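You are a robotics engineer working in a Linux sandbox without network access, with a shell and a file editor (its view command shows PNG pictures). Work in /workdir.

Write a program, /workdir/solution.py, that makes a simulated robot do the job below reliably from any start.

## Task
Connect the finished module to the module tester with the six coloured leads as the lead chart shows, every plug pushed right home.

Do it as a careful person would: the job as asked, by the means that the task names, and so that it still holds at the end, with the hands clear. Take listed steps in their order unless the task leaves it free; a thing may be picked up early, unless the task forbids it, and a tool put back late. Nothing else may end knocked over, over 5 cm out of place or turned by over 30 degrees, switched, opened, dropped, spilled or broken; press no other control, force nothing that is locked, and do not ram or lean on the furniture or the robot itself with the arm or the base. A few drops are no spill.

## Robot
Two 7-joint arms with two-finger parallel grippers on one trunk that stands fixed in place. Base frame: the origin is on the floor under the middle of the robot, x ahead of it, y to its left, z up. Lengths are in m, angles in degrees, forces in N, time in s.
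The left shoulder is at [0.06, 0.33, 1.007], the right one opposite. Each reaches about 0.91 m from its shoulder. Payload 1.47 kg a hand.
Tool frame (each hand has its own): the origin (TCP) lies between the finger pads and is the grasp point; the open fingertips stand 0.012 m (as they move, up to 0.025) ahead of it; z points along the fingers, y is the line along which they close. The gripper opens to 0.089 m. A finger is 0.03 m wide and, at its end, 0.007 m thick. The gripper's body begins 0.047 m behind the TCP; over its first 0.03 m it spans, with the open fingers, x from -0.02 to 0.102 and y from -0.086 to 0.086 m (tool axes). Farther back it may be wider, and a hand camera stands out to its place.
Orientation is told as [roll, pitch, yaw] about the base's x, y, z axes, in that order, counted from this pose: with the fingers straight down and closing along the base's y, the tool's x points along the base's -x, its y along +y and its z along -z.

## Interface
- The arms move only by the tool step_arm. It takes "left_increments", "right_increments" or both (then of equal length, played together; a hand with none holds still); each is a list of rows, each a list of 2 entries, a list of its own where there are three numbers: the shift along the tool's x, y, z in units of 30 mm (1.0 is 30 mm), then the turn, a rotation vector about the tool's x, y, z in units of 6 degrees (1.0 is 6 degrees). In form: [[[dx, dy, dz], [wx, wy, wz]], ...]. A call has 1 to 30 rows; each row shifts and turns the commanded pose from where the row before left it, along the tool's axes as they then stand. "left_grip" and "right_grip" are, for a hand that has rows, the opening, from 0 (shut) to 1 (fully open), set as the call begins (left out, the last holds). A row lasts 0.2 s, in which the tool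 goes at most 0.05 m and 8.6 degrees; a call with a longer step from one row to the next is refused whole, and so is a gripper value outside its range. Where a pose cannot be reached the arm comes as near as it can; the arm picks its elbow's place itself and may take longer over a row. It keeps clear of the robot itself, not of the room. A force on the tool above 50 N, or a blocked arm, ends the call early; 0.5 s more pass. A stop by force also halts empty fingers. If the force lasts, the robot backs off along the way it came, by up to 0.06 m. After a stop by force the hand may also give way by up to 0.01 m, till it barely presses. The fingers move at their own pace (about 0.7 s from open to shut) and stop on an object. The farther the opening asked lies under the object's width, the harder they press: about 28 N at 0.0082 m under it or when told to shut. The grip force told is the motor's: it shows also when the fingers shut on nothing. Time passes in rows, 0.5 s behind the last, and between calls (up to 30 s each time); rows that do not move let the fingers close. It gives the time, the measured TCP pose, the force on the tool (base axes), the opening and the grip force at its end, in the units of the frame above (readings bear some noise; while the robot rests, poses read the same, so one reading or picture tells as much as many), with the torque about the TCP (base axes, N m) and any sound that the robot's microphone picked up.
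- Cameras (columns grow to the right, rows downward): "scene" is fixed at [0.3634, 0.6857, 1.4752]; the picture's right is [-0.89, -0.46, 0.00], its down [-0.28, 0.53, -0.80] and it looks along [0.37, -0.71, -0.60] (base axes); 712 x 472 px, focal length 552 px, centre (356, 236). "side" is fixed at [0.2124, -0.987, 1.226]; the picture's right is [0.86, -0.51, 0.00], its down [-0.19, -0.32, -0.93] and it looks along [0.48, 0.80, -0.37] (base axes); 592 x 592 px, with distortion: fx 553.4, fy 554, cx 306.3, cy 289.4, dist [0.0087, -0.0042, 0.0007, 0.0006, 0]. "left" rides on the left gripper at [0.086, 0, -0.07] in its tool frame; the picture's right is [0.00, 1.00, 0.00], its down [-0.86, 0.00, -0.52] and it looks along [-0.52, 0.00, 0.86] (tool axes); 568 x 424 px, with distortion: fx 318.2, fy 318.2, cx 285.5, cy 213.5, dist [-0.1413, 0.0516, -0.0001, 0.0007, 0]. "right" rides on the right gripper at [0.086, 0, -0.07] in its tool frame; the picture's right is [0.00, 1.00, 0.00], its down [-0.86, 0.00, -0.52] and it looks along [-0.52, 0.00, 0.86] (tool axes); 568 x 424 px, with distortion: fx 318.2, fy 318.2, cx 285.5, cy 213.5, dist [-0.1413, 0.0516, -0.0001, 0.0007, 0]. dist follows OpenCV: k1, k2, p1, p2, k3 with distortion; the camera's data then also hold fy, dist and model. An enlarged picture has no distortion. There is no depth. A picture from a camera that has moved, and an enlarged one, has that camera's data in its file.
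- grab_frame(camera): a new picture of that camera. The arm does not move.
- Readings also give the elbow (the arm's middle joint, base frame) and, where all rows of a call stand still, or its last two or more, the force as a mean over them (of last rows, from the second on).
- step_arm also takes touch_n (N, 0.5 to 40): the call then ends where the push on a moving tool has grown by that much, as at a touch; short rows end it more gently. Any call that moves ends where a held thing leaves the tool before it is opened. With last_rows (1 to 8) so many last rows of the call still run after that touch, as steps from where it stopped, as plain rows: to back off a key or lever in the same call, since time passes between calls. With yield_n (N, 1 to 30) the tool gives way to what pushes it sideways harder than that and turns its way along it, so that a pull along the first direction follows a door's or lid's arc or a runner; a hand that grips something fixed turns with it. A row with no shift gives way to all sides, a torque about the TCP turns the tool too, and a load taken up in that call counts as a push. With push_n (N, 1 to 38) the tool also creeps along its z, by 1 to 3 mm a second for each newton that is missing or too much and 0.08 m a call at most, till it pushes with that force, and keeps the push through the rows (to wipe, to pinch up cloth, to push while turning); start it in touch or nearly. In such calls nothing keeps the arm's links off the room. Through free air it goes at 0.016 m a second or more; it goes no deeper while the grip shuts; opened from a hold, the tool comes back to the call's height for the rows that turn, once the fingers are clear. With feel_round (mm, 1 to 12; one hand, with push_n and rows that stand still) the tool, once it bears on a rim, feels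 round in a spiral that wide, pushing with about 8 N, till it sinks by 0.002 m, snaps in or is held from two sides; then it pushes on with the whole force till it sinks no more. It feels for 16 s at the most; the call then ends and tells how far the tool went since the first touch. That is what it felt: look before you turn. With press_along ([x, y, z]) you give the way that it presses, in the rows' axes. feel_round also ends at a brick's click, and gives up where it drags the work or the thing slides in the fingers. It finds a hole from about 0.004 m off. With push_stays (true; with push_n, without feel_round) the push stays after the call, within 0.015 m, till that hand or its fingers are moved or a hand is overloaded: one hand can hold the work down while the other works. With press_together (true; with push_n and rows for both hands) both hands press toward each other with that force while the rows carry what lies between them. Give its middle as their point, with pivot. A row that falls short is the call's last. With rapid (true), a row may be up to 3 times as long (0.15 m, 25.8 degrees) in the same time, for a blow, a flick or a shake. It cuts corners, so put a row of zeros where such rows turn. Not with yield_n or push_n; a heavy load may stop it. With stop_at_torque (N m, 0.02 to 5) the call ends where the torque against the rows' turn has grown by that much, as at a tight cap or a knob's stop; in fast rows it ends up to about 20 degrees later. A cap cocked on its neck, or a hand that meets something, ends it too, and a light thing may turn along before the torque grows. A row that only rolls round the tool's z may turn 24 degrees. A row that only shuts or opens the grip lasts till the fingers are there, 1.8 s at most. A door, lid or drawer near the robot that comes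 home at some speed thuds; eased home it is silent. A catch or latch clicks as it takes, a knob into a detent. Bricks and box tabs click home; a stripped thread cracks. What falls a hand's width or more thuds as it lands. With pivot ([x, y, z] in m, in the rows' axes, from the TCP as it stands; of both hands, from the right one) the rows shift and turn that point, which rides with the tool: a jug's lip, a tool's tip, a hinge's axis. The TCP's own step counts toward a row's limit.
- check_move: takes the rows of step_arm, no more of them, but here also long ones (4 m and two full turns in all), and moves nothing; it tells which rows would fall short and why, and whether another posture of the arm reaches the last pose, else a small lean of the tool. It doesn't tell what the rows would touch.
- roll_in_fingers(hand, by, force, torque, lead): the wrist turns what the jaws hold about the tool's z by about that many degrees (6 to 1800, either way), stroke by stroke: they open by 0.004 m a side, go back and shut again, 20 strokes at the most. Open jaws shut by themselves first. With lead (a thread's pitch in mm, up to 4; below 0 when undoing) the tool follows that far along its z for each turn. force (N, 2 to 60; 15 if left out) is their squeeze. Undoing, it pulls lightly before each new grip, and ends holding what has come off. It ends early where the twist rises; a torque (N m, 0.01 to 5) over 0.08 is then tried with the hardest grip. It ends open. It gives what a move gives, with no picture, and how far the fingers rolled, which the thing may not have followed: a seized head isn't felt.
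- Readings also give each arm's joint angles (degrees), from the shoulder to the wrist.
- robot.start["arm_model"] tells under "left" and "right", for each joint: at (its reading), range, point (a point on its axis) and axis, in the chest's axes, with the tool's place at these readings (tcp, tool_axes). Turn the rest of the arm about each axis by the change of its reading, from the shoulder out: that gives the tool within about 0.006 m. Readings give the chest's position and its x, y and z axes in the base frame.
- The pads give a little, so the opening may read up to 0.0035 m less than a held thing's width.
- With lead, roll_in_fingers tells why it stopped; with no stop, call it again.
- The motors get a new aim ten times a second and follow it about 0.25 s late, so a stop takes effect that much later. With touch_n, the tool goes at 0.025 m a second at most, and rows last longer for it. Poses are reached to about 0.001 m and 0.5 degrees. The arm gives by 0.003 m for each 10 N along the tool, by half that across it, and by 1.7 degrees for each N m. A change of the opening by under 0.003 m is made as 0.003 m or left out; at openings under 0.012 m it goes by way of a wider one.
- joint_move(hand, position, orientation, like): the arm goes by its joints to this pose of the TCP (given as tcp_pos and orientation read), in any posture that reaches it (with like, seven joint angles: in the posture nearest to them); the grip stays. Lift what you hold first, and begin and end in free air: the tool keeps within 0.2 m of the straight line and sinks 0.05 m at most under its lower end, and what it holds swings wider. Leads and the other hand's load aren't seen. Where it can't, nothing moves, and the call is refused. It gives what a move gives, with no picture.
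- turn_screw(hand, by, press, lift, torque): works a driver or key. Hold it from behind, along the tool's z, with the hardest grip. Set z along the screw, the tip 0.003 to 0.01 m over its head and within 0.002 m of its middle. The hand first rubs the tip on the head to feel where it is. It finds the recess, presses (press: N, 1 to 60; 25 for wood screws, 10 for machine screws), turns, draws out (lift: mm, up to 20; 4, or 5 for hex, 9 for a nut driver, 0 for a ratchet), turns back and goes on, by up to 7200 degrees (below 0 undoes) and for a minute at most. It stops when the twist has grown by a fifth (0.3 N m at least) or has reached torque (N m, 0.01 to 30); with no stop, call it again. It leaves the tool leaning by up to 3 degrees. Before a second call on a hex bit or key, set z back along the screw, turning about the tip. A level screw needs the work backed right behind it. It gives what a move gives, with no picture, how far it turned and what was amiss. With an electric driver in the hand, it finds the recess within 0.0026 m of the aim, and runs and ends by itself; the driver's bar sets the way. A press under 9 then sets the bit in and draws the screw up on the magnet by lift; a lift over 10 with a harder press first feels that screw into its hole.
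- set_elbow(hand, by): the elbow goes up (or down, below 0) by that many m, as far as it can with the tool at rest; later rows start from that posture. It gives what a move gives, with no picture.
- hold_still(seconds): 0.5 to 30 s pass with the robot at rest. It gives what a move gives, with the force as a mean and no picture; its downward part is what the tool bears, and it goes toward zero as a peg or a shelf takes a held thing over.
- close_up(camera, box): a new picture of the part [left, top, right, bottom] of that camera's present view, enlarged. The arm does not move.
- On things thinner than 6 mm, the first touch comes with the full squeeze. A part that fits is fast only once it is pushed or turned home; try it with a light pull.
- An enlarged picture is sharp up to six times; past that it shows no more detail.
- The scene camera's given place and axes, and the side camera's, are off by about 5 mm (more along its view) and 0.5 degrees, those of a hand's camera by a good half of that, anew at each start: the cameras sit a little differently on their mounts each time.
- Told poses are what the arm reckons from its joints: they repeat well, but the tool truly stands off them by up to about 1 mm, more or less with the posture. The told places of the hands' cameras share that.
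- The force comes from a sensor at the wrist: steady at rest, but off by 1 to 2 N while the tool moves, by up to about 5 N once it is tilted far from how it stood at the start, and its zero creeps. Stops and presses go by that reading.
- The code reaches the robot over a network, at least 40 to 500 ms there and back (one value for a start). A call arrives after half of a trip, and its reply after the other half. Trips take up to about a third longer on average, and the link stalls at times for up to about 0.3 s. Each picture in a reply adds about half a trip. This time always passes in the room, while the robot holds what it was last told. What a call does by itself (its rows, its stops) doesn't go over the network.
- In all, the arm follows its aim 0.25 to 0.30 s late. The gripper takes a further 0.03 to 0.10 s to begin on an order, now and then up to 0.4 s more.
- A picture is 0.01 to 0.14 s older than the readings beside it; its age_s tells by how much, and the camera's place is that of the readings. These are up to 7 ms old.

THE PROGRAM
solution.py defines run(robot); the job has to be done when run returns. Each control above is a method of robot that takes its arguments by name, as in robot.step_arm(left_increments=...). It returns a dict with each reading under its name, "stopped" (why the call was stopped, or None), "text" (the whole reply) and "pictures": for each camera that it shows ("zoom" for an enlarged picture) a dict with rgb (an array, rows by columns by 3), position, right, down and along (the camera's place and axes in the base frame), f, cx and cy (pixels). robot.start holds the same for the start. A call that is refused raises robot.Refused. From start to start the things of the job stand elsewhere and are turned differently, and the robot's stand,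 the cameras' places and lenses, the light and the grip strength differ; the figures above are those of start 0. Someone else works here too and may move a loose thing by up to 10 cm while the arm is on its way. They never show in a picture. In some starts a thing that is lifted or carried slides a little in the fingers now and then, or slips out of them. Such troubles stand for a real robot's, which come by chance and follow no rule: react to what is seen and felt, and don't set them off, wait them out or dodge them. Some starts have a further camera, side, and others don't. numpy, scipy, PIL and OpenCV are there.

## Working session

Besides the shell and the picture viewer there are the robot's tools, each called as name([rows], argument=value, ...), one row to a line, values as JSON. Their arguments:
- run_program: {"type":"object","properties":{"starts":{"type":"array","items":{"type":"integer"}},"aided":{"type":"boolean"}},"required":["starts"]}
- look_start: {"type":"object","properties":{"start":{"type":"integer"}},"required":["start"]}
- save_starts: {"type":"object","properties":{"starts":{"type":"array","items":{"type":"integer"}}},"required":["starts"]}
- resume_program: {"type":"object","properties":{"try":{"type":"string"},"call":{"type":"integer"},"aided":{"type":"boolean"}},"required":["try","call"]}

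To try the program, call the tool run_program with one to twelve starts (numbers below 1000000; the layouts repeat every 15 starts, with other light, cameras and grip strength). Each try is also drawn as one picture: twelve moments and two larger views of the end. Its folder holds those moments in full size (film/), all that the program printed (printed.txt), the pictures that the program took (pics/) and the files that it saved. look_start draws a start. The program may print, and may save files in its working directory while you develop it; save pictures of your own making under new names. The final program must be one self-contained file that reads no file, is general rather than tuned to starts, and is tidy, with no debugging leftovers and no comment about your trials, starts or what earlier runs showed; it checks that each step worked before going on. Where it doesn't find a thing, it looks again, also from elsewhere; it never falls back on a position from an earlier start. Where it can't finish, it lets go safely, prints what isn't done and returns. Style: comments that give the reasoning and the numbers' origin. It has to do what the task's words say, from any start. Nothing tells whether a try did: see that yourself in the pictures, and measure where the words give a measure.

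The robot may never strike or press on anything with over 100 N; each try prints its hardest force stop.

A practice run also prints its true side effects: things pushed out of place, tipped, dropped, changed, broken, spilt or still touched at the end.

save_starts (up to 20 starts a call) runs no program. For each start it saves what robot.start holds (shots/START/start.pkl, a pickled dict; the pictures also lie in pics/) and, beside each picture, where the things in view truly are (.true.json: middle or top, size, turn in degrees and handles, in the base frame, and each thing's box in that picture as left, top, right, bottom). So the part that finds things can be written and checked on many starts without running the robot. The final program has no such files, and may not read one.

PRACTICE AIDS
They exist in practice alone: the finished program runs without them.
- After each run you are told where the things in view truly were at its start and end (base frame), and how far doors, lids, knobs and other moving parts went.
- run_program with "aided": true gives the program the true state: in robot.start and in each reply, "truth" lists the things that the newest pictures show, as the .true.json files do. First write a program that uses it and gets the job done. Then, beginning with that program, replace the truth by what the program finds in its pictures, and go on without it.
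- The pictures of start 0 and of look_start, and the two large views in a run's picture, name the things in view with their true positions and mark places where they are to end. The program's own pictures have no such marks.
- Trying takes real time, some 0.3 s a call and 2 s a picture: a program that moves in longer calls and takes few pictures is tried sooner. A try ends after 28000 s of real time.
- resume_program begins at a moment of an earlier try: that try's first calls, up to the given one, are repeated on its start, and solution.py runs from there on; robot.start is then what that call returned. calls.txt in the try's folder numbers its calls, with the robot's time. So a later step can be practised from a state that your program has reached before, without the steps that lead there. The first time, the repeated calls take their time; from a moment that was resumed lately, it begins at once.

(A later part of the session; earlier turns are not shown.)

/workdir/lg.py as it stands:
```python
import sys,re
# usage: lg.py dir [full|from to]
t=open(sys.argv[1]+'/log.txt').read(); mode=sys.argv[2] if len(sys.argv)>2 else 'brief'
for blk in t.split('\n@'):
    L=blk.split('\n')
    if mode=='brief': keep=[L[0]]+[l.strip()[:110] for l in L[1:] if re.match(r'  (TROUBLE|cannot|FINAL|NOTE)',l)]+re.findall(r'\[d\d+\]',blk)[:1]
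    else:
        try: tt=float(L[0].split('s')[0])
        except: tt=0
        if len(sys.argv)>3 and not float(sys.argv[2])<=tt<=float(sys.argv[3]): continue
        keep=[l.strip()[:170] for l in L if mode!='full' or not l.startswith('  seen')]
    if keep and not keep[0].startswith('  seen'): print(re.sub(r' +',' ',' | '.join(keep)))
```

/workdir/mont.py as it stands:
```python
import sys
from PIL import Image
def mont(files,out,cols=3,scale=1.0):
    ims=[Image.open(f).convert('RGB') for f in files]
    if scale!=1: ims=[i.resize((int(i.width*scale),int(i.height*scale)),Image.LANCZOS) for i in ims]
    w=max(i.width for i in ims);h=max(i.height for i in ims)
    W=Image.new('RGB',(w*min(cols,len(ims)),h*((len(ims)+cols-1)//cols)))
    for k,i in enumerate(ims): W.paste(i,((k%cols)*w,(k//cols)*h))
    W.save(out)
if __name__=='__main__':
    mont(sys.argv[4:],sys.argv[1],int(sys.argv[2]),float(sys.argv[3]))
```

View /workdir/v/m.png

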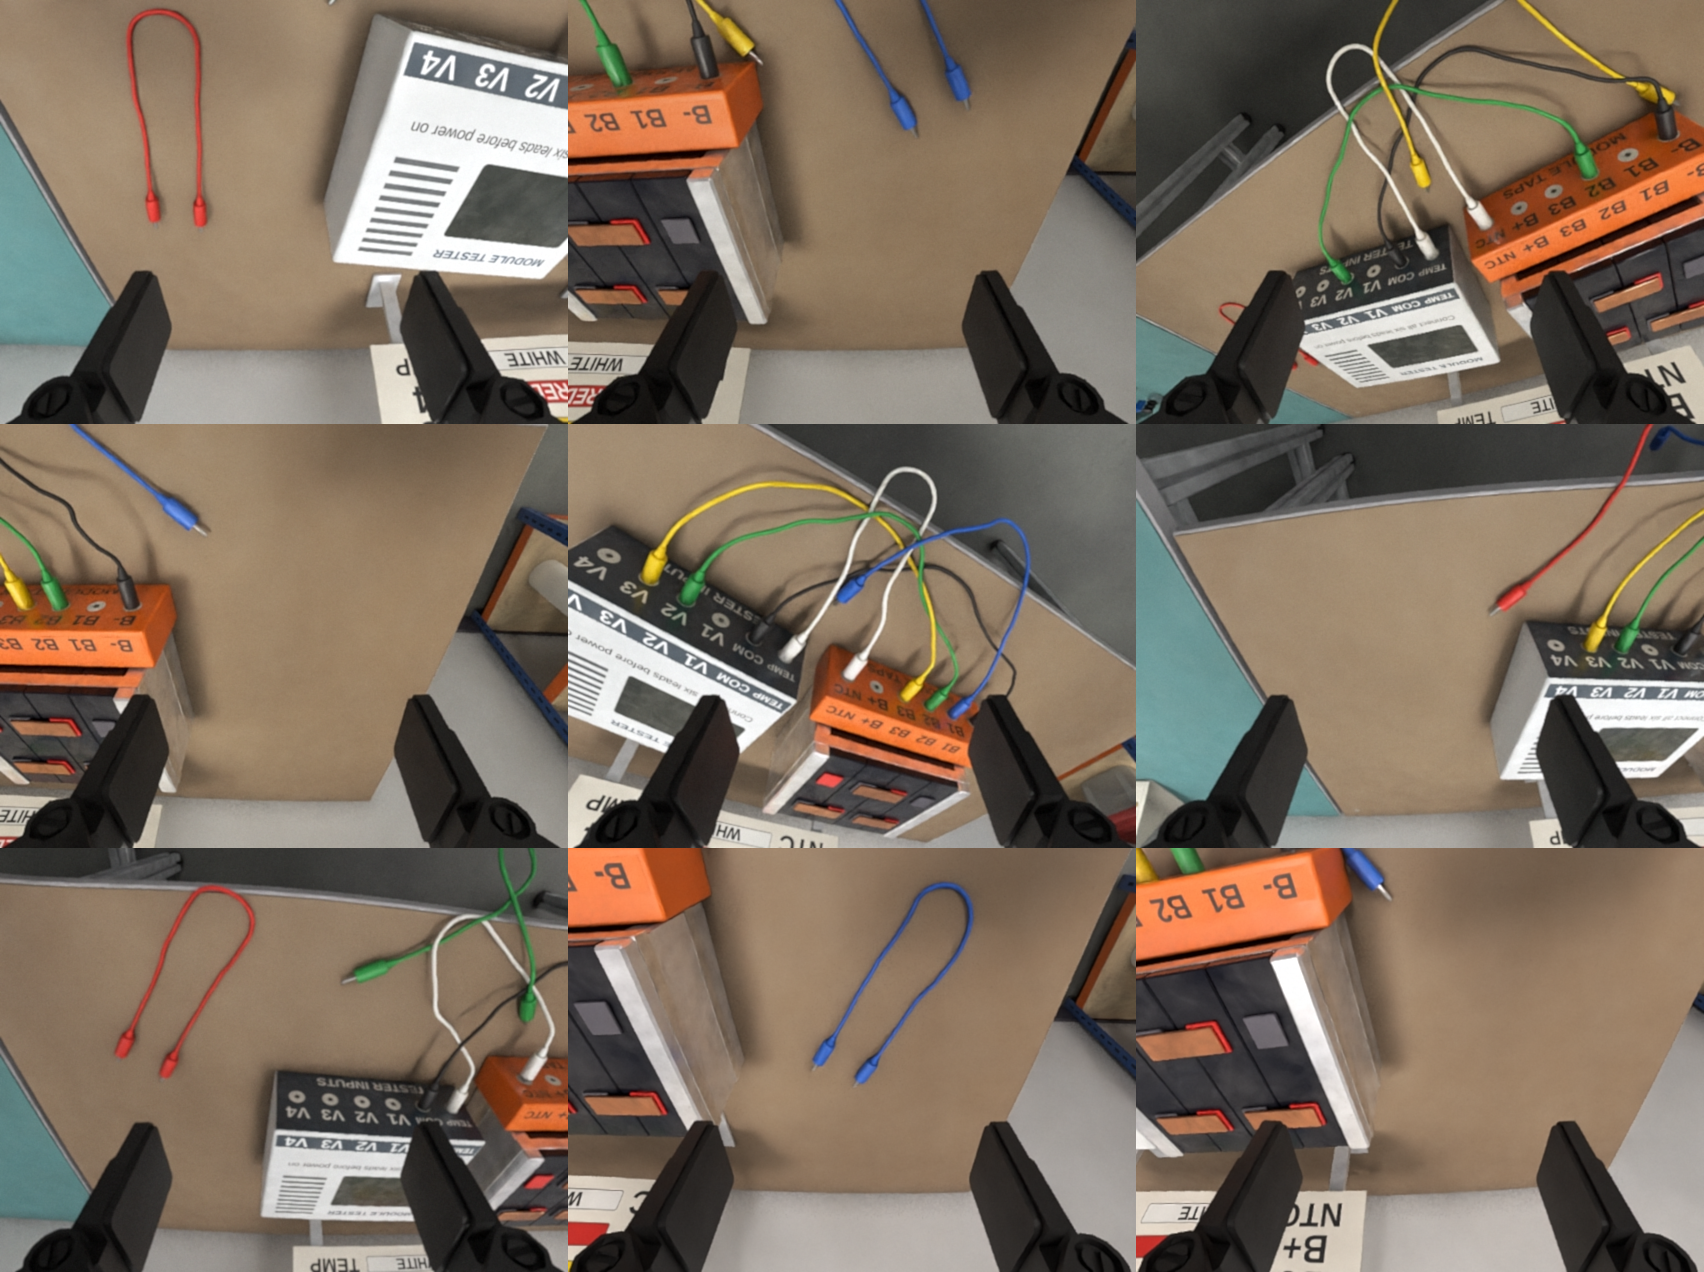

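```bash
cd /workdir && python lg.py runs/013_start19 140 275 | tr '|' '\n' | grep -v seen | cut -c1-170;  python lg.py runs/013_start17 200 210 | tr '|' '\n' | grep -v seen | cut -c1-170; grep -n -B1 -A1 'seat white' runs/013_start17/log.txt | cut -c1-120 | tail -30; python mont.py v/m.png 4 1 runs/013_start19/d00[678]_seat*.jpg runs/013_start17/d0{08,09,10,89}_*.jpg runs/013_start19/d021*.jpg
```

```text
144s white [ 0.56 -0.131] 97 -> module left rear fwd 4 0 
 hover 2 q 0.82 moved [0.938 2.579 0.082] 1 rise -1.9 z 7.4 
 [d2] 
 took: short 0.4 0.0149 
 in hand [-0.221 0.095 -0.555] rise -5.6 yaw -0.2 q 0.46 0.0149 
 [d3] 
 [d4] 
 socket [[0.946 0.175 0. ]] 
 press 10: short [6.186 0.319 2.377] went [0.0076, 0.0012, 0.0] heard None [-0.7 0.014 0.1 ] 
 [d5] 
 press 21: short [5.092 0.641 2.177] heard None [-21.042 8.217 8.5 ] 
 press 26: short [4.794 0.747 2.177] heard None [-26.009 9.916 9.2 ] 
 press 1: short [5.086 0.341 2.577] heard None [-1.727 -1.366 0.1 ] 
 seat white gap 7.64 q 0.87 fill 1.0 
 [d6] 
 took: short -1.2 0.0149 
 press 21: short [ 4.65 0.516 -0.698] heard None [-21.224 9.121 7.3 ] 
 press 26: short [ 3.648 0.436 -0.098] heard None [-26.993 10.735 9.5 ] 
 press 1: short [3.942 0.13 0.102] heard None [-3.17 1.563 1. ] 
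 seat white gap 4.4 q 0.87 fill 1.0 
 [d7] 
 took: short -1.4 0.0149 
 press 21: short [-0.797 0.656 0.003] heard snap [-19.805 4.992 5.9 ] 
 press 1: short [-0.503 0.35 0.403] heard None [-1.637 -1.868 0.2 ] 
 seat white gap 0.12 q 0.76 fill 1.0 
 [d8] 
270s white [ 0.628 -0.107] -2 -> tester right rear fwd 4 0 
 hover 2 q 0.91 moved [-1.317 -0.74 0.901] 0 rise -0.2 z 8.2 
 [d9] 
 took: short -0.4 0.0149 
 in hand [ 1.619 -0.732 -1.008] rise -1.3 yaw -0.2 q 0.72 0.0149 
 [d10] 
 [d11] 
 socket [[-0.635 0.486 0. ]] 
 press 10: short [ 2.611 -0.163 0.284] went [0.0059, -0.0009, 0.0007] heard None [-0.625 0.099 0. ] 
 [d12] 
 press 21: short [-2.995 -0.587 0.584] heard snap [-20.161 -8.009 6.1 ] 
 press 1: short [-2.633 -0.324 0.984] heard None [-0.082 -0.115 -0.2 ] 
 seat white gap 0.01 q 0.6 fill 1.0 
 [d13] 
202s white [ 0.589 -0.037] 48 -> module right rear fwd 4 0 
 hover 2 q 0.93 moved [-0.826 0.497 0.112] 0 rise 0.4 z 7.5 
 [d4] 
 took: short 0.5 0.0148 
 in hand [ 2.899 -0.431 -1.112] rise -7.9 yaw -0.1 q 0.63 0.0148 
 [d5] 
 [d6] 
 socket [[ 1.019 -1.485 0. ]] 
 press 10: short [ 4.132 -0.243 3.209] went [0.007, 0.0004, -0.0036] heard None [-0.996 0.134 0.2 ] 
 [d7] 
 press 21: short [ 1.316 -0.647 2.709] heard None [-20.341 -6.709 4.7 ] 
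 press 26: short [ 0.51 -0.819 2.809] heard None [-25.92 -8.92 5.9 ] 
 press 1: short [ 0.72 -0.526 3.109] heard None [0.127 0.796 0. ] 
 seat white gap 6.82 q 0.9 fill 1.0 
 [d8] 
 NOTE go_to [ 0.639 -0.002 0.906 -58. -0. -0.3 ] [ 0.624 -0.001 0.863 1.957 4. 0. ] [175.6, -73.9, -90.5, 59.1, -75.8, 98.1, -66.3] None 
 NOTE park (0, 0, 0) [ 0.64 -0.003 0.912 -58. -0. -0.3 ] [175.8, -73.4, -90.3, 58.4, -75.5, 98.6, -66.7] None 
 took: short -0.6 0.0148 
 press 21: short [ 4.418 -0.173 0.699] heard None [-20.262 -7.312 7.7 ] 
 press 26: short [ 1.709 -0.381 1.999] heard None [-26.04 -9.516 7.4 ] 
 press 1: short [ 2.119 -0.095 2.199] heard None [-0.665 -1.878 0. ] 
 seat white gap 5.59 q 0.81 fill 1.0 
 [d9] 
 took: short -0.4 0.0148 
 press 21: short [ 3.272 -0.574 -0.002] heard None [-23.042 -9.619 7.9 ] 
 press 26: short [-0.526 -0.444 1.498] heard None [-25.078 -10.65 7.7 ] 
 press 1: short [-0.212 -0.054 1.698] heard None [ 0.335 -1.913 0. ] 
 seat white gap 4.11 q 0.83 fill 1.0 
 [d10] 
 TROUBLE the white plug is not right home in the module 
57:  seat white gap 6.82 q 0.9 fill 1.0 
58-  [d8]
--
64-  press 1: short [ 2.119 -0.095  2.199] heard None  [-0.665 -1.878  0.   ]
65:  seat white gap 5.59 q 0.81 fill 1.0 
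66-  [d9]
--
70-  press 1: short [-0.212 -0.054  1.698] heard None  [ 0.335 -1.913  0.   ]
71:  seat white gap 4.11 q 0.83 fill 1.0 
72-  [d10]
--
97-  press 1: short [-3.442 -0.332  0.442] heard None  [-0.195 -0.11   0.3  ]
98:  seat white gap -0.63 q 0.68 fill 1.0 
99-  [d16]
--
418-@0s inspect
419:  seat white gap 9.22 q 0.44 fill 0.57 
420-  [d89]
--
441-  [d99]
442:  seat white gap -0.59 q 0.62 fill 1.0 
443-  [d100]
--
471-  [d110]
472:  seat white gap -0.48 q 0.61 fill 1.0 
473-  [d111]
--
500-  [d121]
501:  seat white gap -0.41 q 0.64 fill 1.0 
502-  [d122]
```

View /workdir/v/m.png

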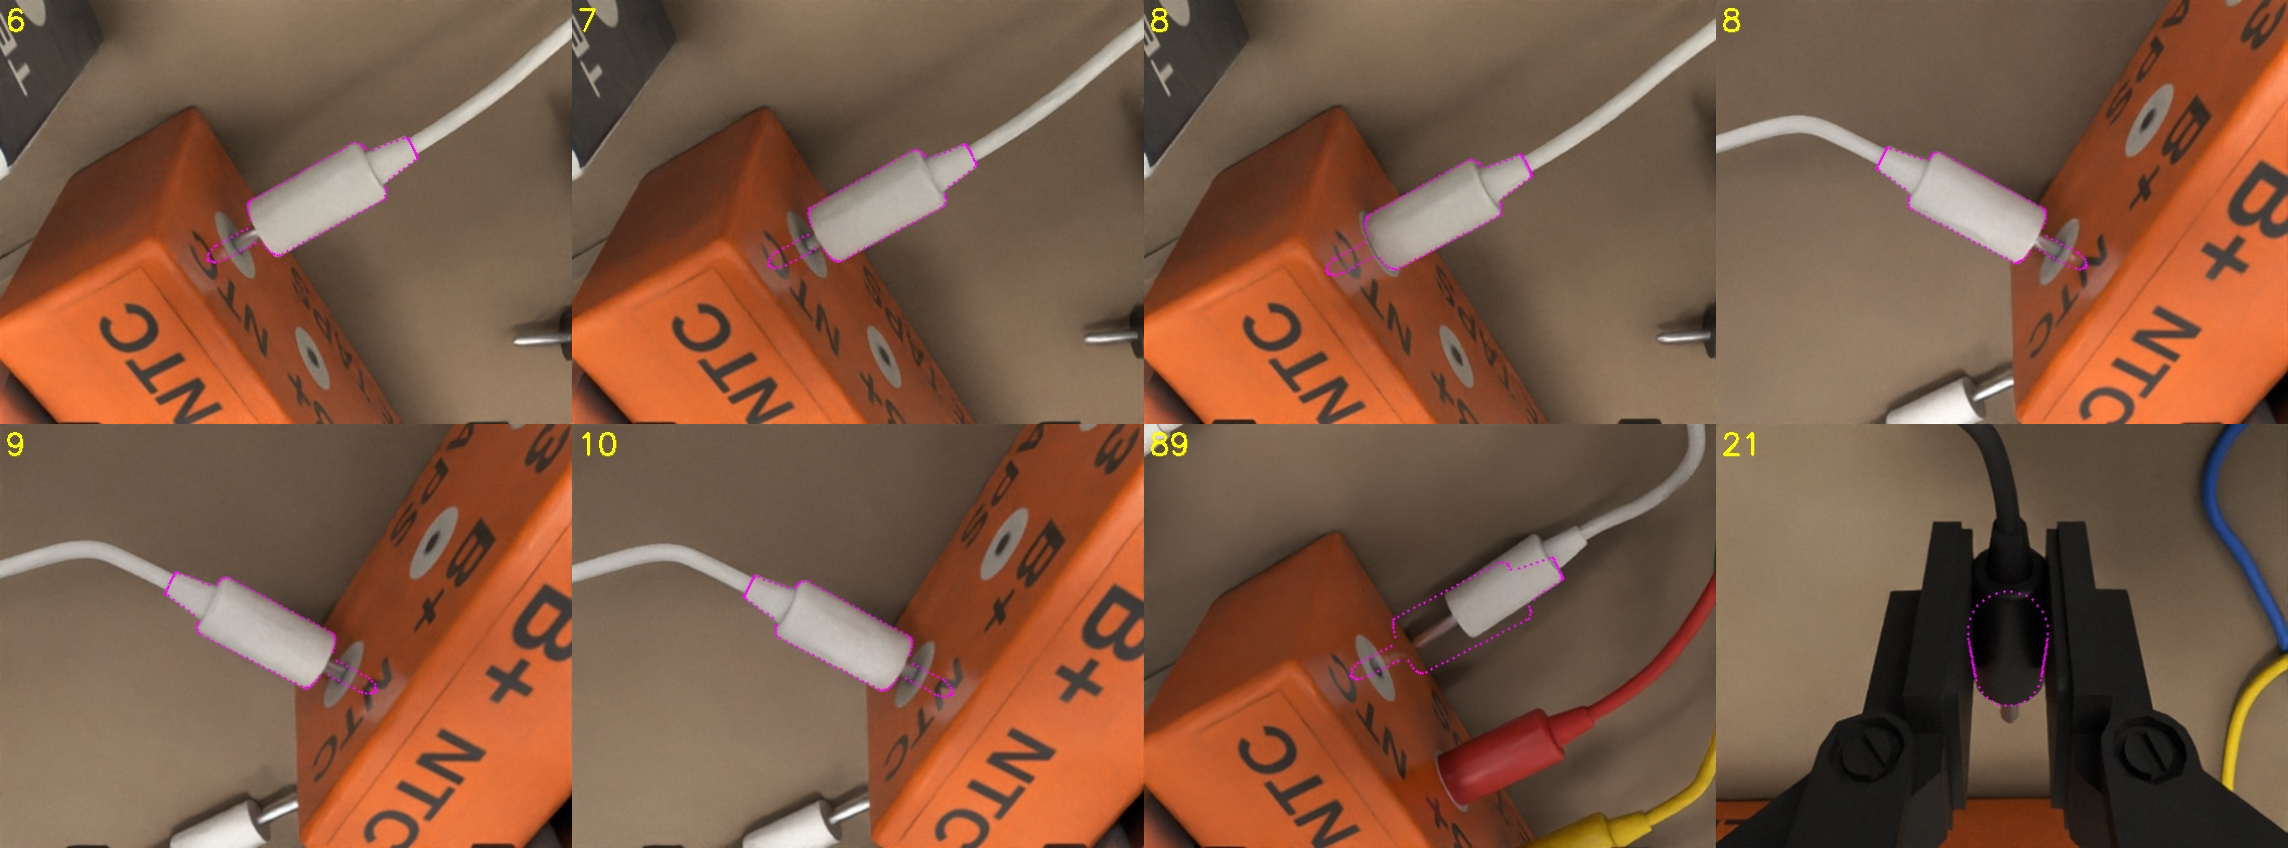

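```bash
cd /workdir && for s in 19 17; do grep -E '^@|in hand|socket|press (10|21|26)|seat' runs/013_start$s/log.txt | sed -n '1,/inspect/p' | awk '/^@/{h=$0;next} {if(h){print h; h=""} print}' | cut -c1-135 | sed 's/  */ /g'; done | grep -v '^ socket' | head -150
```

```text
@144s white [ 0.56 -0.131] 97 -> module left rear fwd 4 0
 in hand [-0.221 0.095 -0.555] rise -5.6 yaw -0.2 q 0.46 0.0149 
 press 10: short [6.186 0.319 2.377] went [0.0076, 0.0012, 0.0] heard None [-0.7 0.014 0.1 ]
 press 21: short [5.092 0.641 2.177] heard None [-21.042 8.217 8.5 ]
 press 26: short [4.794 0.747 2.177] heard None [-26.009 9.916 9.2 ]
 seat white gap 7.64 q 0.87 fill 1.0 
 press 21: short [ 4.65 0.516 -0.698] heard None [-21.224 9.121 7.3 ]
 press 26: short [ 3.648 0.436 -0.098] heard None [-26.993 10.735 9.5 ]
 seat white gap 4.4 q 0.87 fill 1.0 
 press 21: short [-0.797 0.656 0.003] heard snap [-19.805 4.992 5.9 ]
 seat white gap 0.12 q 0.76 fill 1.0 
@270s white [ 0.628 -0.107] -2 -> tester right rear fwd 4 0
 in hand [ 1.619 -0.732 -1.008] rise -1.3 yaw -0.2 q 0.72 0.0149 
 press 10: short [ 2.611 -0.163 0.284] went [0.0059, -0.0009, 0.0007] heard None [-0.625 0.099 0. ]
 press 21: short [-2.995 -0.587 0.584] heard snap [-20.161 -8.009 6.1 ]
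 seat white gap 0.01 q 0.6 fill 1.0 
@335s black [0.576 0.068] -77 -> tester right rear fwd 4 0
 in hand [-0.352 -0.18 -0.52 ] rise 1.4 yaw -0.4 q 0.88 0.0149 TRUE [-0.3 0.2 0.8] -2 tilt 73 vs -17
 press 10: short [ 4.192 -0.588 -0.087] went [0.0052, -0.0008, 0.0005] heard None [-0.526 0.115 0.4 ]
 press 21: short [-1.644 -0.847 0.113] heard snap [-20.341 -6.924 7.2 ]
 seat black gap -0.18 q 0.7 fill 0.89 TRUE [0.7 0.5 0.4] 0 tilt 90 vs 0
@452s black [0.591 0.168] 33 -> module left rear fwd 4 0
 in hand [ 8.554 0.92 -0.634] rise -21.7 yaw 0.2 q 0.77 0.0149 TRUE [-8.9 0.8 -1.3] 10 tilt 73 vs -40
@486s black [0.552 0.216] 69 -> module left rear fwd 4 0
 in hand [ 0.115 0.421 -0.259] rise 0.7 yaw 0.1 q 0.86 0.0149 TRUE [-0.5 0.3 1.1] 4 tilt 71 vs -18
 press 10: short [ 4.538 -0.198 -0.228] went [0.0061, 0.0001, 0.0003] heard None [-1.298 0.126 -0.2 ]
 press 21: short [-1.259 0.017 0.372] heard snap [-20.845 3.012 7.4 ]
 seat black gap 0.42 q 0.85 fill 0.85 TRUE [0.9 0.8 1. ] 0 tilt 90 vs -1
@619s green [ 0.615 -0.285] -43 -> tester right rear fwd 16 7
 in hand [ 0.132 0.253 -0.254] rise -0.3 yaw 0.0 q 0.9 0.0149 TRUE [ 0.2 -0. 0.4] 3 tilt 72 vs -18
 press 10: short [ 3.954 -0.036 -0.571] went [0.006, -0.0011, 0.0009] heard None [-0.213 0.674 -0.3 ]
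 press 21: short [ 1.931 -0.676 1.229] heard None [-21.046 -4.507 6.2 ]
 press 26: short [-2.096 -0.837 1.429] heard snap [-26.851 -6.788 8.9 ]
 seat green gap 0.05 q 0.73 fill 1.0 TRUE [0.4 0.7 0.4] 1 tilt 91 vs 0
@685s green [ 0.59 -0.005] 21 -> module left rear fwd 4 0
 in hand [ 1.177 0.792 -0.685] rise 0.1 yaw 0.1 q 0.92 0.0149 TRUE [-0.7 -0.2 1.8] 3 tilt 71 vs -18
 press 10: short [ 3.744 0.125 -0.416] went [0.0053, 0.0002, 0.0002] heard None [-1.506 -0.27 0.5 ]
 press 21: short [-2.049 0.54 0.084] heard snap [-20.517 4.406 7.8 ]
 seat green gap -0.36 q 0.87 fill 1.0 TRUE [0.6 0.5 0.9] 0 tilt 90 vs -1
@1372s yellow [ 0.567 -0.031] 21 -> tester right rear fwd 4 0
 in hand [-0.962 -0.576 -1.298] rise 1.9 yaw -0.1 q 0.76 0.0149 TRUE [ 1.6 -0.4 -0.5] 3 tilt 75 vs -16
 press 10: short [ 5.911 0.092 -0.527] went [0.0051, -0.0009, 0.0004] heard None [-0.362 -0.871 0.3 ]
 press 21: short [ 0.042 0.03 -0.827] heard snap [-20.29 -5.395 8.3 ]
 seat yellow gap -0.15 q 0.76 fill 1.0 TRUE [0.3 1.2 0.6] 0 tilt 91 vs 0
@1429s yellow [0.57 0.038] 10 -> module left rear fwd 4 0
 in hand [2.553 0.625 0.002] rise -18.0 yaw 0.1 q 0.56 0.0149 TRUE [-3.7 1.5 -1. ] 22 tilt 77 vs -36
@1460s yellow [0.541 0.075] 34 -> module left rear fwd 4 0
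 in hand [ 0.546 -0.131 -0.725] rise -8.5 yaw 0.0 q 0.56 0.0149 TRUE [-0.4 1.1 0.8] 34 tilt 71 vs -27
 press 10: short [4.693 1.15 1.827] went [0.0101, 0.0001, -0.0005] heard None [ 2.384 -0.847 -1.1 ]
 press 21: short [3.304 1.677 1.227] heard None [-20.623 4.108 8.4 ]
 press 26: short [2.906 1.785 1.327] heard None [-27.198 5.438 11.3 ]
 seat yellow gap 6.05 q 0.94 fill 1.0 TRUE [ 0.3 0.5 -0.5] -2 tilt 91 vs 2
 press 21: short [-0.945 0.115 -0.301] heard snap [-22.621 4.248 10.2 ]
 seat yellow gap 0.04 q 0.84 fill 1.0 TRUE [0.3 0.8 0.9] -2 tilt 91 vs 0
@1610s blue [0.588 0.255] 47 -> module left rear fwd 4 0
 in hand [ 0.223 0.63 -0.736] rise 1.1 yaw -0.1 q 0.91 0.0149 TRUE [-0.5 -0. 0.9] 4 tilt 73 vs -17
 press 10: short [ 4.041 0.318 -0.768] went [0.0072, -0.0001, 0.0004] heard None [-0.292 0.406 0.6 ]
 press 21: short [ 2.35 0.752 -0.868] heard None [-21.217 4.42 8.2 ]
 press 26: short [-2.553 0.648 0.632] heard snap [-25.906 5.013 8.1 ]
 seat blue gap -0.0 q 0.77 fill 1.0 TRUE [0.7 0.9 1. ] -1 tilt 91 vs -1
@1980s red [ 0.595 -0.013] 22 -> module right rear fwd 4 0
 in hand [ 0.535 -0.671 0.173] rise -6.5 yaw -0.2 q 0.62 0.0149 TRUE [ 0.1 -0.9 1. ] 2 tilt 75 vs -25
 press 10: short [ 6.32 -0.428 0.595] went [0.0082, -0.0003, -0.0003] heard None [ 0.396 -0.208 -0.2 ]
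 press 21: short [ 4.908 -1. 0.395] heard None [-23.003 -10.048 9.5 ]
 press 26: short [ 4.608 -0.994 0.495] heard None [-26.112 -10.486 10.6 ]
 seat red gap 7.01 q 0.9 fill 1.0 TRUE [0.5 1.1 0. ] 1 tilt 93 vs 0
 press 21: short [ 4.097 -0.684 -0.5 ] heard None [-22.193 -9.563 8.9 ]
 press 26: short [ 2.997 -0.662 -0.4 ] heard None [-25.397 -9.7 9.8 ]
 seat red gap 4.03 q 0.87 fill 1.0 TRUE [0.5 0.5 0.8] 1 tilt 91 vs 0
 press 21: short [-0.98 -0.7 -0.399] heard snap [-20.878 -8.789 8.2 ]
 seat red gap -0.01 q 0.81 fill 1.0 TRUE [0.4 0.8 1. ] 0 tilt 91 vs -2
@2100s red [ 0.564 -0.22 ] -61 -> tester right rear fwd 4 0
 in hand [ 0.217 0.18 -0.514] rise 0.9 yaw -0.4 q 0.88 0.0149 TRUE [-0.4 -0.3 1.8] -5 tilt 72 vs -17
 press 10: short [ 4.331 -0.909 0.078] went [0.0052, -0.0004, 0.0004] heard None [-0.247 -0.345 1. ]
 press 21: short [-2.294 -0.691 1.478] heard snap [-19.73 -3.275 7.4 ]
 seat red gap -0.48 q 0.77 fill 1.0 TRUE [0.3 0.6 0.6] 0 tilt 90 vs 0
@202s white [ 0.589 -0.037] 48 -> module right rear fwd 4 0
 in hand [ 2.899 -0.431 -1.112] rise -7.9 yaw -0.1 q 0.63 0.0148 
 press 10: short [ 4.132 -0.243 3.209] went [0.007, 0.0004, -0.0036] heard None [-0.996 0.134 0.2 ]
 press 21: short [ 1.316 -0.647 2.709] heard None [-20.341 -6.709 4.7 ]
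 press 26: short [ 0.51 -0.819 2.809] heard None [-25.92 -8.92 5.9 ]
 seat white gap 6.82 q 0.9 fill 1.0 
 press 21: short [ 4.418 -0.173 0.699] heard None [-20.262 -7.312 7.7 ]
 press 26: short [ 1.709 -0.381 1.999] heard None [-26.04 -9.516 7.4 ]
 seat white gap 5.59 q 0.81 fill 1.0 
 press 21: short [ 3.272 -0.574 -0.002] heard None [-23.042 -9.619 7.9 ]
 press 26: short [-0.526 -0.444 1.498] heard None [-25.078 -10.65 7.7 ]
 seat white gap 4.11 q 0.83 fill 1.0 
@379s white [ 0.601 -0.027] 32 -> tester right rear fwd 4 0
 in hand [ 2.552 -0.742 -0.922] rise -1.5 yaw -0.0 q 0.71 0.0148 
 press 10: short [ 1.966 -0.368 -0.058] went [0.0056, 0.0, 0.0005] heard None [-1.038 0.75 -0.1 ]
 press 21: short [-3.927 -0.656 -0.058] heard snap [-21.436 -7.958 6.3 ]
 seat white gap -0.63 q 0.68 fill 1.0 
@440s black [0.551 0.068] -17 -> tester right rear fwd 4 0
 in hand [ 0.348 0.268 -0.306] rise 1.2 yaw -0.1 q 0.9 0.0148 TRUE [-0.3 1.3 1.1] -2 tilt 73 vs -17
 press 10: short [ 3.926 -0.472 -0.359] went [0.0057, 0.0, 0.0004] heard None [-1.123 0.446 -0.2 ]
 press 21: short [-2.461 -0.885 0.541] heard snap [-20.889 -4.827 6.6 ]
 seat black gap -0.39 q 0.71 fill 0.92 TRUE [0.2 1.5 0.4] 0 tilt 91 vs 0
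@497s black [0.565 0.145] 67 -> module left rear fwd 4 0
 in hand [-0.516 0.782 0.007] rise 1.4 yaw 0.4 q 0.88 0.0148 TRUE [-0.1 -0.2 0.7] 2 tilt 73 vs -16
 press 10: short [3.045 0.74 0.089] went [0.0054, 0.0, 0.0005] heard None [ 0.024 0.7 -0.2 ]
 press 21: short [-3.262 0.655 1.489] heard snap [-19.796 3.378 6.9 ]
 seat black gap -0.55 q 0.85 fill 0.94 TRUE [ 1.1 0.2 -0.1] -1 tilt 91 vs -1
@619s green [ 0.559 -0.204] -62 -> tester right rear fwd 4 0
 in hand [-0.275 0.101 -0.693] rise 1.4 yaw 0.0 q 0.92 0.0148 TRUE [-1.5 0.9 0.8] 173 tilt 72 vs -17
 press 10: short [ 3.559 -0.135 -0.082] went [0.0051, -0.0003, 0.0003] heard None [-0.609 0.17 0. ]
 press 21: short [-3.148 -0.163 1.118] heard snap [-21.761 -3.368 6.7 ]
 seat green gap -0.34 q 0.75 fill 1.0 TRUE [-0.1 1.7 0.5] -180 tilt 91 vs 0
@731s green [ 0.585 -0.025] 96 -> module left rear fwd 10 0
 in hand [-2.658 -0.405 -0.769] rise 0.5 yaw 0.2 q 0.84 0.0148 TRUE [ 1.2 -0.1 0.4] 180 tilt 74 vs -17
 press 10: short [1.571 1.073 0.904] went [0.0068, -0.0007, -0.0003] heard None [-0.876 3.632 -5.5 ]
 press 21: short [-4.326 1.275 1.404] heard snap [-21.363 10.235 0.7 ]
 seat green gap -0.67 q 0.87 fill 1.0 TRUE [ 0.3 -0.9 -0.5] -179 tilt 89 vs 1
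@1324s yellow [0.552 0.197] 20 -> module left rear fwd 4 0
 in hand [ 0.299 0.038 -0.654] rise 0.2 yaw 0.1 q 0.89 0.0148 TRUE [0.3 0.3 1.3] 28 tilt 71 vs -18
 press 10: short [3.345 0.296 0.178] went [0.0055, 0.0004, 0.0003] heard None [ 0.259 -1.21 -1.1 ]
 press 21: short [-3.044 0.714 1.378] heard snap [-21.031 5.321 6.6 ]
 seat yellow gap -0.8 q 0.92 fill 1.0 TRUE [ 1. -0.6 -0.1] -2 tilt 91 vs 1
@1381s yellow [ 0.58 -0.042] -13 -> tester right rear fwd 4 0
 in hand [-0.989 -0.394 -0.24 ] rise -6.7 yaw 0.1 q 0.65 0.0148 TRUE [ 1.4 0.2 -0.5] -3 tilt 74 vs -25
 press 10: short [ 9.907 -0.809 6.231] went [0.0026, 0.0006, -0.0037] heard None [-6.308 -6.116 2.6 ]
 press 21: short [ 8.708 -0.868 6.931] heard None [-21.638 -9.97 5.9 ]
 press 26: short [ 8.209 -0.893 8.231] heard None [-24.934 -10.132 5.4 ]
 seat yellow gap -4.15 q 0.23 fill 0.0 
@1504s yellow [ 0.621 -0.265] -33 -> tester right rear fwd 4 0
 in hand [ 0.528 -0.152 -0.428] rise 0.7 yaw 0.1 q 0.94 0.0148 TRUE [-1.1 1.3 1.1] -10 tilt 72 vs -17
 press 10: short [ 3.584 -0.305 -0.553] went [0.0059, 0.0, 0.0003] heard None [-1.189 -0.258 0.7 ]
 press 21: short [-2.414 -0.498 0.547] heard snap [-20.485 -4.908 5.6 ]
 seat yellow gap -0.69 q 0.74 fill 0.99 TRUE [0.4 2. 0.6] 0 tilt 91 vs 0
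@1681s blue [0.568 0.224] 23 -> module left rear fwd 4 0
 in hand [ 0.82 -0.039 -0.545] rise 1.1 yaw 0.2 q 0.9 0.0148 TRUE [ 0.3 -0.1 0.5] 9 tilt 73 vs -17
 press 10: short [ 2.877 0.255 -0.404] went [0.0061, 0.0003, 0.0004] heard None [ 0.782 -0.527 -1.1 ]
 press 21: short [-3.519 0.474 0.796] heard snap [-20.596 3.405 6.8 ]
 seat blue gap -0.49 q 0.79 fill 1.0 TRUE [ 0.9 -0.1 -0.1] -2 tilt 91 vs -2
@1734s blue [ 0.585 -0.038] -27 -> tester right rear fwd 4 0
 in hand [-1.257 -0.235 -1.401] rise -5.5 yaw -0.0 q 0.86 0.0148 TRUE [ 2.2 1.2 -1.7] -2 tilt 67 vs -24
 press 10: short [ 6.177 -0.09 -2.309] went [0.0104, -0.0009, 0.002] heard None [-1.608 0.122 0.7 ]
 press 21: short [ 0.084 -0.388 -2.309] heard snap [-22.609 -6.513 6.2 ]
 seat blue gap -0.61 q 0.76 fill 1.0 TRUE [-0.2 2. 0.3] 0 tilt 91 vs 0
@1858s red [ 0.578 -0.023] 40 -> module right rear fwd 4 0
 in hand [-2.803 -0.206 -0.553] rise -2.2 yaw -0.5 q 0.73 0.0148 TRUE [ 3.9 0.7 -2.2] 17 tilt 68 vs -21
 press 10: short [ 6.762 -0.463 -2.63 ] went [0.0106, -0.0001, 0.002] heard None [-1.906 -0.135 0. ]
 press 21: short [ 1.641 -0.988 -2.23 ] heard snap [-18.704 -5.665 4.3 ]
 seat red gap -1.5 q 0.85 fill 1.0 TRUE [-0. 1.8 0.3] 0 tilt 90 vs -2
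@1918s red [ 0.535 -0.249] -56 -> tester right rear fwd 4 0
 in hand [-0.34 -0.166 -0.691] rise 0.1 yaw -0.3 q 0.89 0.0148 TRUE [-0. 0.7 -0. ] -12 tilt 72 vs -18
 press 10: short [ 4.507 -0.267 -0.553] went [0.006, -0.0004, 0.0006] heard None [-1.608 0.122 -0.1 ]
 press 21: short [-1.905 -0.181 0.747] heard snap [-21.136 -1.836 6.9 ]
 seat red gap -0.29 q 0.8 fill 1.0 TRUE [0.7 1.7 0.6] 1 tilt 91 vs 0
```

```bash
cd /workdir && sed -n '68,112p' runs/013_start19/calls.txt | tr '\n' ';'; cp solution.py old/solution_013.py; cp -r src old/src013; cat > solution.py <<'E'
import numpy as np, re
from scipy.spatial.transform import Rotation
np.set_printoptions(precision=2, suppress=True, linewidth=200)
def run(robot):
    r = robot.start
    p0 = np.array(r['left_tcp_pos'])
    A = Rotation.from_euler('xyz', r['left_orientation'], degrees=True).as_matrix() @ np.diag([-1., 1, -1])
    along = np.array([np.cos(np.radians(1)), np.sin(np.radians(1)), 0])
    def show(n, r):
        h = re.search(r'heard: (.*)', r['text'])
        print(n, round(r['clock'], 1), (np.array(r['left_tcp_pos']) - p0) * 1000, np.array(r['left_orientation']), 'F', np.array(r['left_ft_force']), 'T', np.array(r['left_ft_torque']), h and h.group(1), (r['stopped'] or '')[:60])
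    def press(force, shift=(0, 0, 0), rows=8):
        first = [[(np.array(shift) @ A / 0.03 / 2).tolist(), [0, 0, 0]]] * 2
        r = robot.step_arm(left_increments=first + [[[0, 0, 0], [0, 0, 0]]] * rows, push_n=force, press_along=(along @ A).tolist())
        show(f'press {force} {np.array(shift) * 1000}', r)
        return r
    show('start', r)
    press(12)
    press(12)
    press(12, (0, 0.002, 0))
    press(12, (0, 0, 0.002))
    r = press(12)
    for force in (12, 12, 16, 16, 21, 21, 21):
        f = np.array(r['left_ft_force']); f -= (f @ along) * along
        r = press(force, f * 0.0004)
    press(1)
E
```

```text
68 137.7 s grab_frame;69 142.3 s step_arm;70 144.0 s joint_move;71 144.1 s check_move;72 144.3 s check_move;73 149.8 s step_arm;74 149.9 s close_up;75 151.8 s step_arm;76 152.0 s close_up;77 153.0 s check_move;78 154.4 s step_arm;79 155.6 s step_arm;80 157.5 s step_arm;81 159.6 s step_arm;82 160.4 s step_arm;83 161.5 s step_arm;84 171.4 s step_arm;85 171.5 s close_up;86 175.4 s step_arm;87 175.5 s close_up;88 177.7 s step_arm;89 191.2 s step_arm;90 191.3 s close_up;91 194.5 s step_arm;92 197.6 s step_arm;93 199.9 s step_arm;94 201.0 s step_arm;95 202.4 s step_arm;96 203.5 s step_arm;97 206.4 s step_arm;98 206.5 s close_up;99 210.9 s step_arm;100 211.8 s step_arm;101 212.8 s step_arm;102 214.5 s step_arm;103 216.4 s step_arm;104 217.2 s step_arm;105 218.3 s step_arm;106 221.4 s step_arm;107 224.5 s step_arm;108 226.8 s step_arm;109 227.8 s step_arm;110 229.3 s step_arm;111 230.4 s step_arm;112 233.2 s step_arm;
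```

resume_program(try="013_start19", call=90)

```text
start 19: the program ran to its end; ended at 226 s after 13 calls; force stops 0; side effects: eol white a is still touched; picture: runs/014_start19/film.png
truly, at the start (base frame, m): black test lead middle [0.609, 0.154, 0.743]; black test plug middle [0.639, 0.029, 0.747], turned -179.0 degrees; black test plug middle [0.583, 0.028, 0.747], turned -179.0 degrees; blue test lead middle [0.597, 0.326, 0.743]; blue test plug middle [0.689, 0.416, 0.747], turned -58.0 degrees; blue test plug middle [0.718, 0.369, 0.747], turned -58.0 degrees; green test lead middle [0.697, -0.378, 0.743]; green test plug middle [0.819, -0.338, 0.747], turned -84.0 degrees; green test plug middle [0.824, -0.393, 0.747], turned -84.0 degrees; yellow test lead middle [0.68, 0.325, 0.747]; yellow test plug middle [0.803, 0.359, 0.747], turned -89.0 degrees; yellow test plug middle [0.804, 0.304, 0.747], turned -89.0 degrees; red test lead middle [0.723, -0.455, 0.743]; red test plug middle [0.851, -0.446, 0.747], turned -99.0 degrees; red test plug middle [0.842, -0.501, 0.747], turned -99.0 degrees; white test lead middle [0.604, -0.248, 0.743]
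truly, at the end (base frame, m): black test lead middle [0.567, 0.193, 0.744]; black test plug middle [0.598, 0.113, 0.748], turned -113.0 degrees; black test plug middle [0.577, 0.065, 0.748], turned -170.0 degrees; blue test lead middle [0.597, 0.326, 0.743]; blue test plug middle [0.689, 0.416, 0.747], turned -58.0 degrees; blue test plug middle [0.718, 0.369, 0.747], turned -58.0 degrees; green test lead middle [0.697, -0.378, 0.743]; green test plug middle [0.819, -0.338, 0.747], turned -84.0 degrees; green test plug middle [0.824, -0.393, 0.747], turned -84.0 degrees; yellow test lead middle [0.68, 0.325, 0.747]; yellow test plug middle [0.803, 0.359, 0.747], turned -89.0 degrees; yellow test plug middle [0.804, 0.304, 0.747], turned -89.0 degrees; red test lead middle [0.723, -0.455, 0.743]; red test plug middle [0.851, -0.446, 0.747], turned -99.0 degrees; red test plug middle [0.842, -0.501, 0.747], turned -99.0 degrees; white test lead middle [0.521, -0.039, 0.746]
start 191.3 [0. 0. 0.] [-2.9 -7.2  1. ] F [ 0.2 -0.5 -0.4] T [-0.05  0.07 -0.02] None 
press 12 [0 0 0] 194.1 [ 0.5 -0.6  0.2] [-2.5 -6.8  1. ] F [-13.2   5.4   6. ] T [0.02 0.12 0.14] None 
press 12 [0 0 0] 196.8 [ 0.5 -0.5  0.2] [-2.6 -6.8  1. ] F [-11.2   3.7   4.8] T [0.01 0.13 0.12] None 
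press 12 [0. 2. 0.] 199.4 [ 0.5 -0.4  0.2] [-2.8 -6.8  0.9] F [-11.2   1.2   4.2] T [-0.03  0.1   0.08] None 
press 12 [0. 0. 2.] 202.1 [ 0.7 -0.4  0.3] [-2.7 -6.6  0.8] F [-11.    1.5   2.2] T [-0.02  0.19  0.05] None 
press 12 [0 0 0] 204.8 [ 0.7 -0.3  0.3] [-2.7 -6.6  0.8] F [-11.2   1.4   2.2] T [-0.01  0.17  0.06] None 
press 12 [-0.01  0.64  0.88] 207.5 [ 0.9 -0.2  0.4] [-2.7 -6.4  0.7] F [-11.1   0.4   0.8] T [-0.03  0.24  0.02] None 
press 12 [-0.    0.24  0.32] 210.2 [ 1.3 -0.2  0.4] [-2.8 -6.3  0.6] F [-11.5  -0.5  -0.5] T [-0.05  0.25  0.02] None 
press 16 [ 0.   -0.12 -0.2 ] 212.8 [ 1.5 -0.3  0.4] [-2.6 -6.3  0.7] F [-14.8   1.9   2.2] T [0.01 0.28 0.07] None 
press 16 [-0.02  0.86  0.88] 215.5 [ 1.7 -0.1  0.5] [-2.7 -6.1  0.6] F [-16.2   0.5   1.2] T [0.   0.31 0.04] None 
press 21 [-0.01  0.31  0.48] 218.2 [ 2.  -0.2  0.7] [-2.5 -5.9  0.6] F [-21.4   3.7   3.4] T [0.03 0.37 0.11] None 
press 21 [-0.03  1.63  1.36] 220.8 [2.1 0.  0.8] [-2.6 -5.6  0.3] F [-21.2   1.6   0.6] T [-0.03  0.41  0.04] None 
press 21 [-0.01  0.79  0.24] 223.5 [2.2 0.  0.9] [-2.6 -5.5  0.3] F [-21.9   1.3   1. ] T [-0.05  0.46  0.01] None 
press 1 [0 0 0] 226.2 [2.1 0.4 0.8] [-3.2 -6.3  0.3] F [ 1.1 -8.9 -7.2] T [-0.1   0.41 -0.16] None
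```

```bash
cd /workdir && python mont.py v/m.png 4 0.9 runs/013_start19/d0{03,10,60,62,78}_hand*.jpg runs/013_start17/d0{05,13,55,74,80,36,18}_hand*.jpg; ls runs/*/d*_hand*.pkl | wc -l
```

```text
69
```

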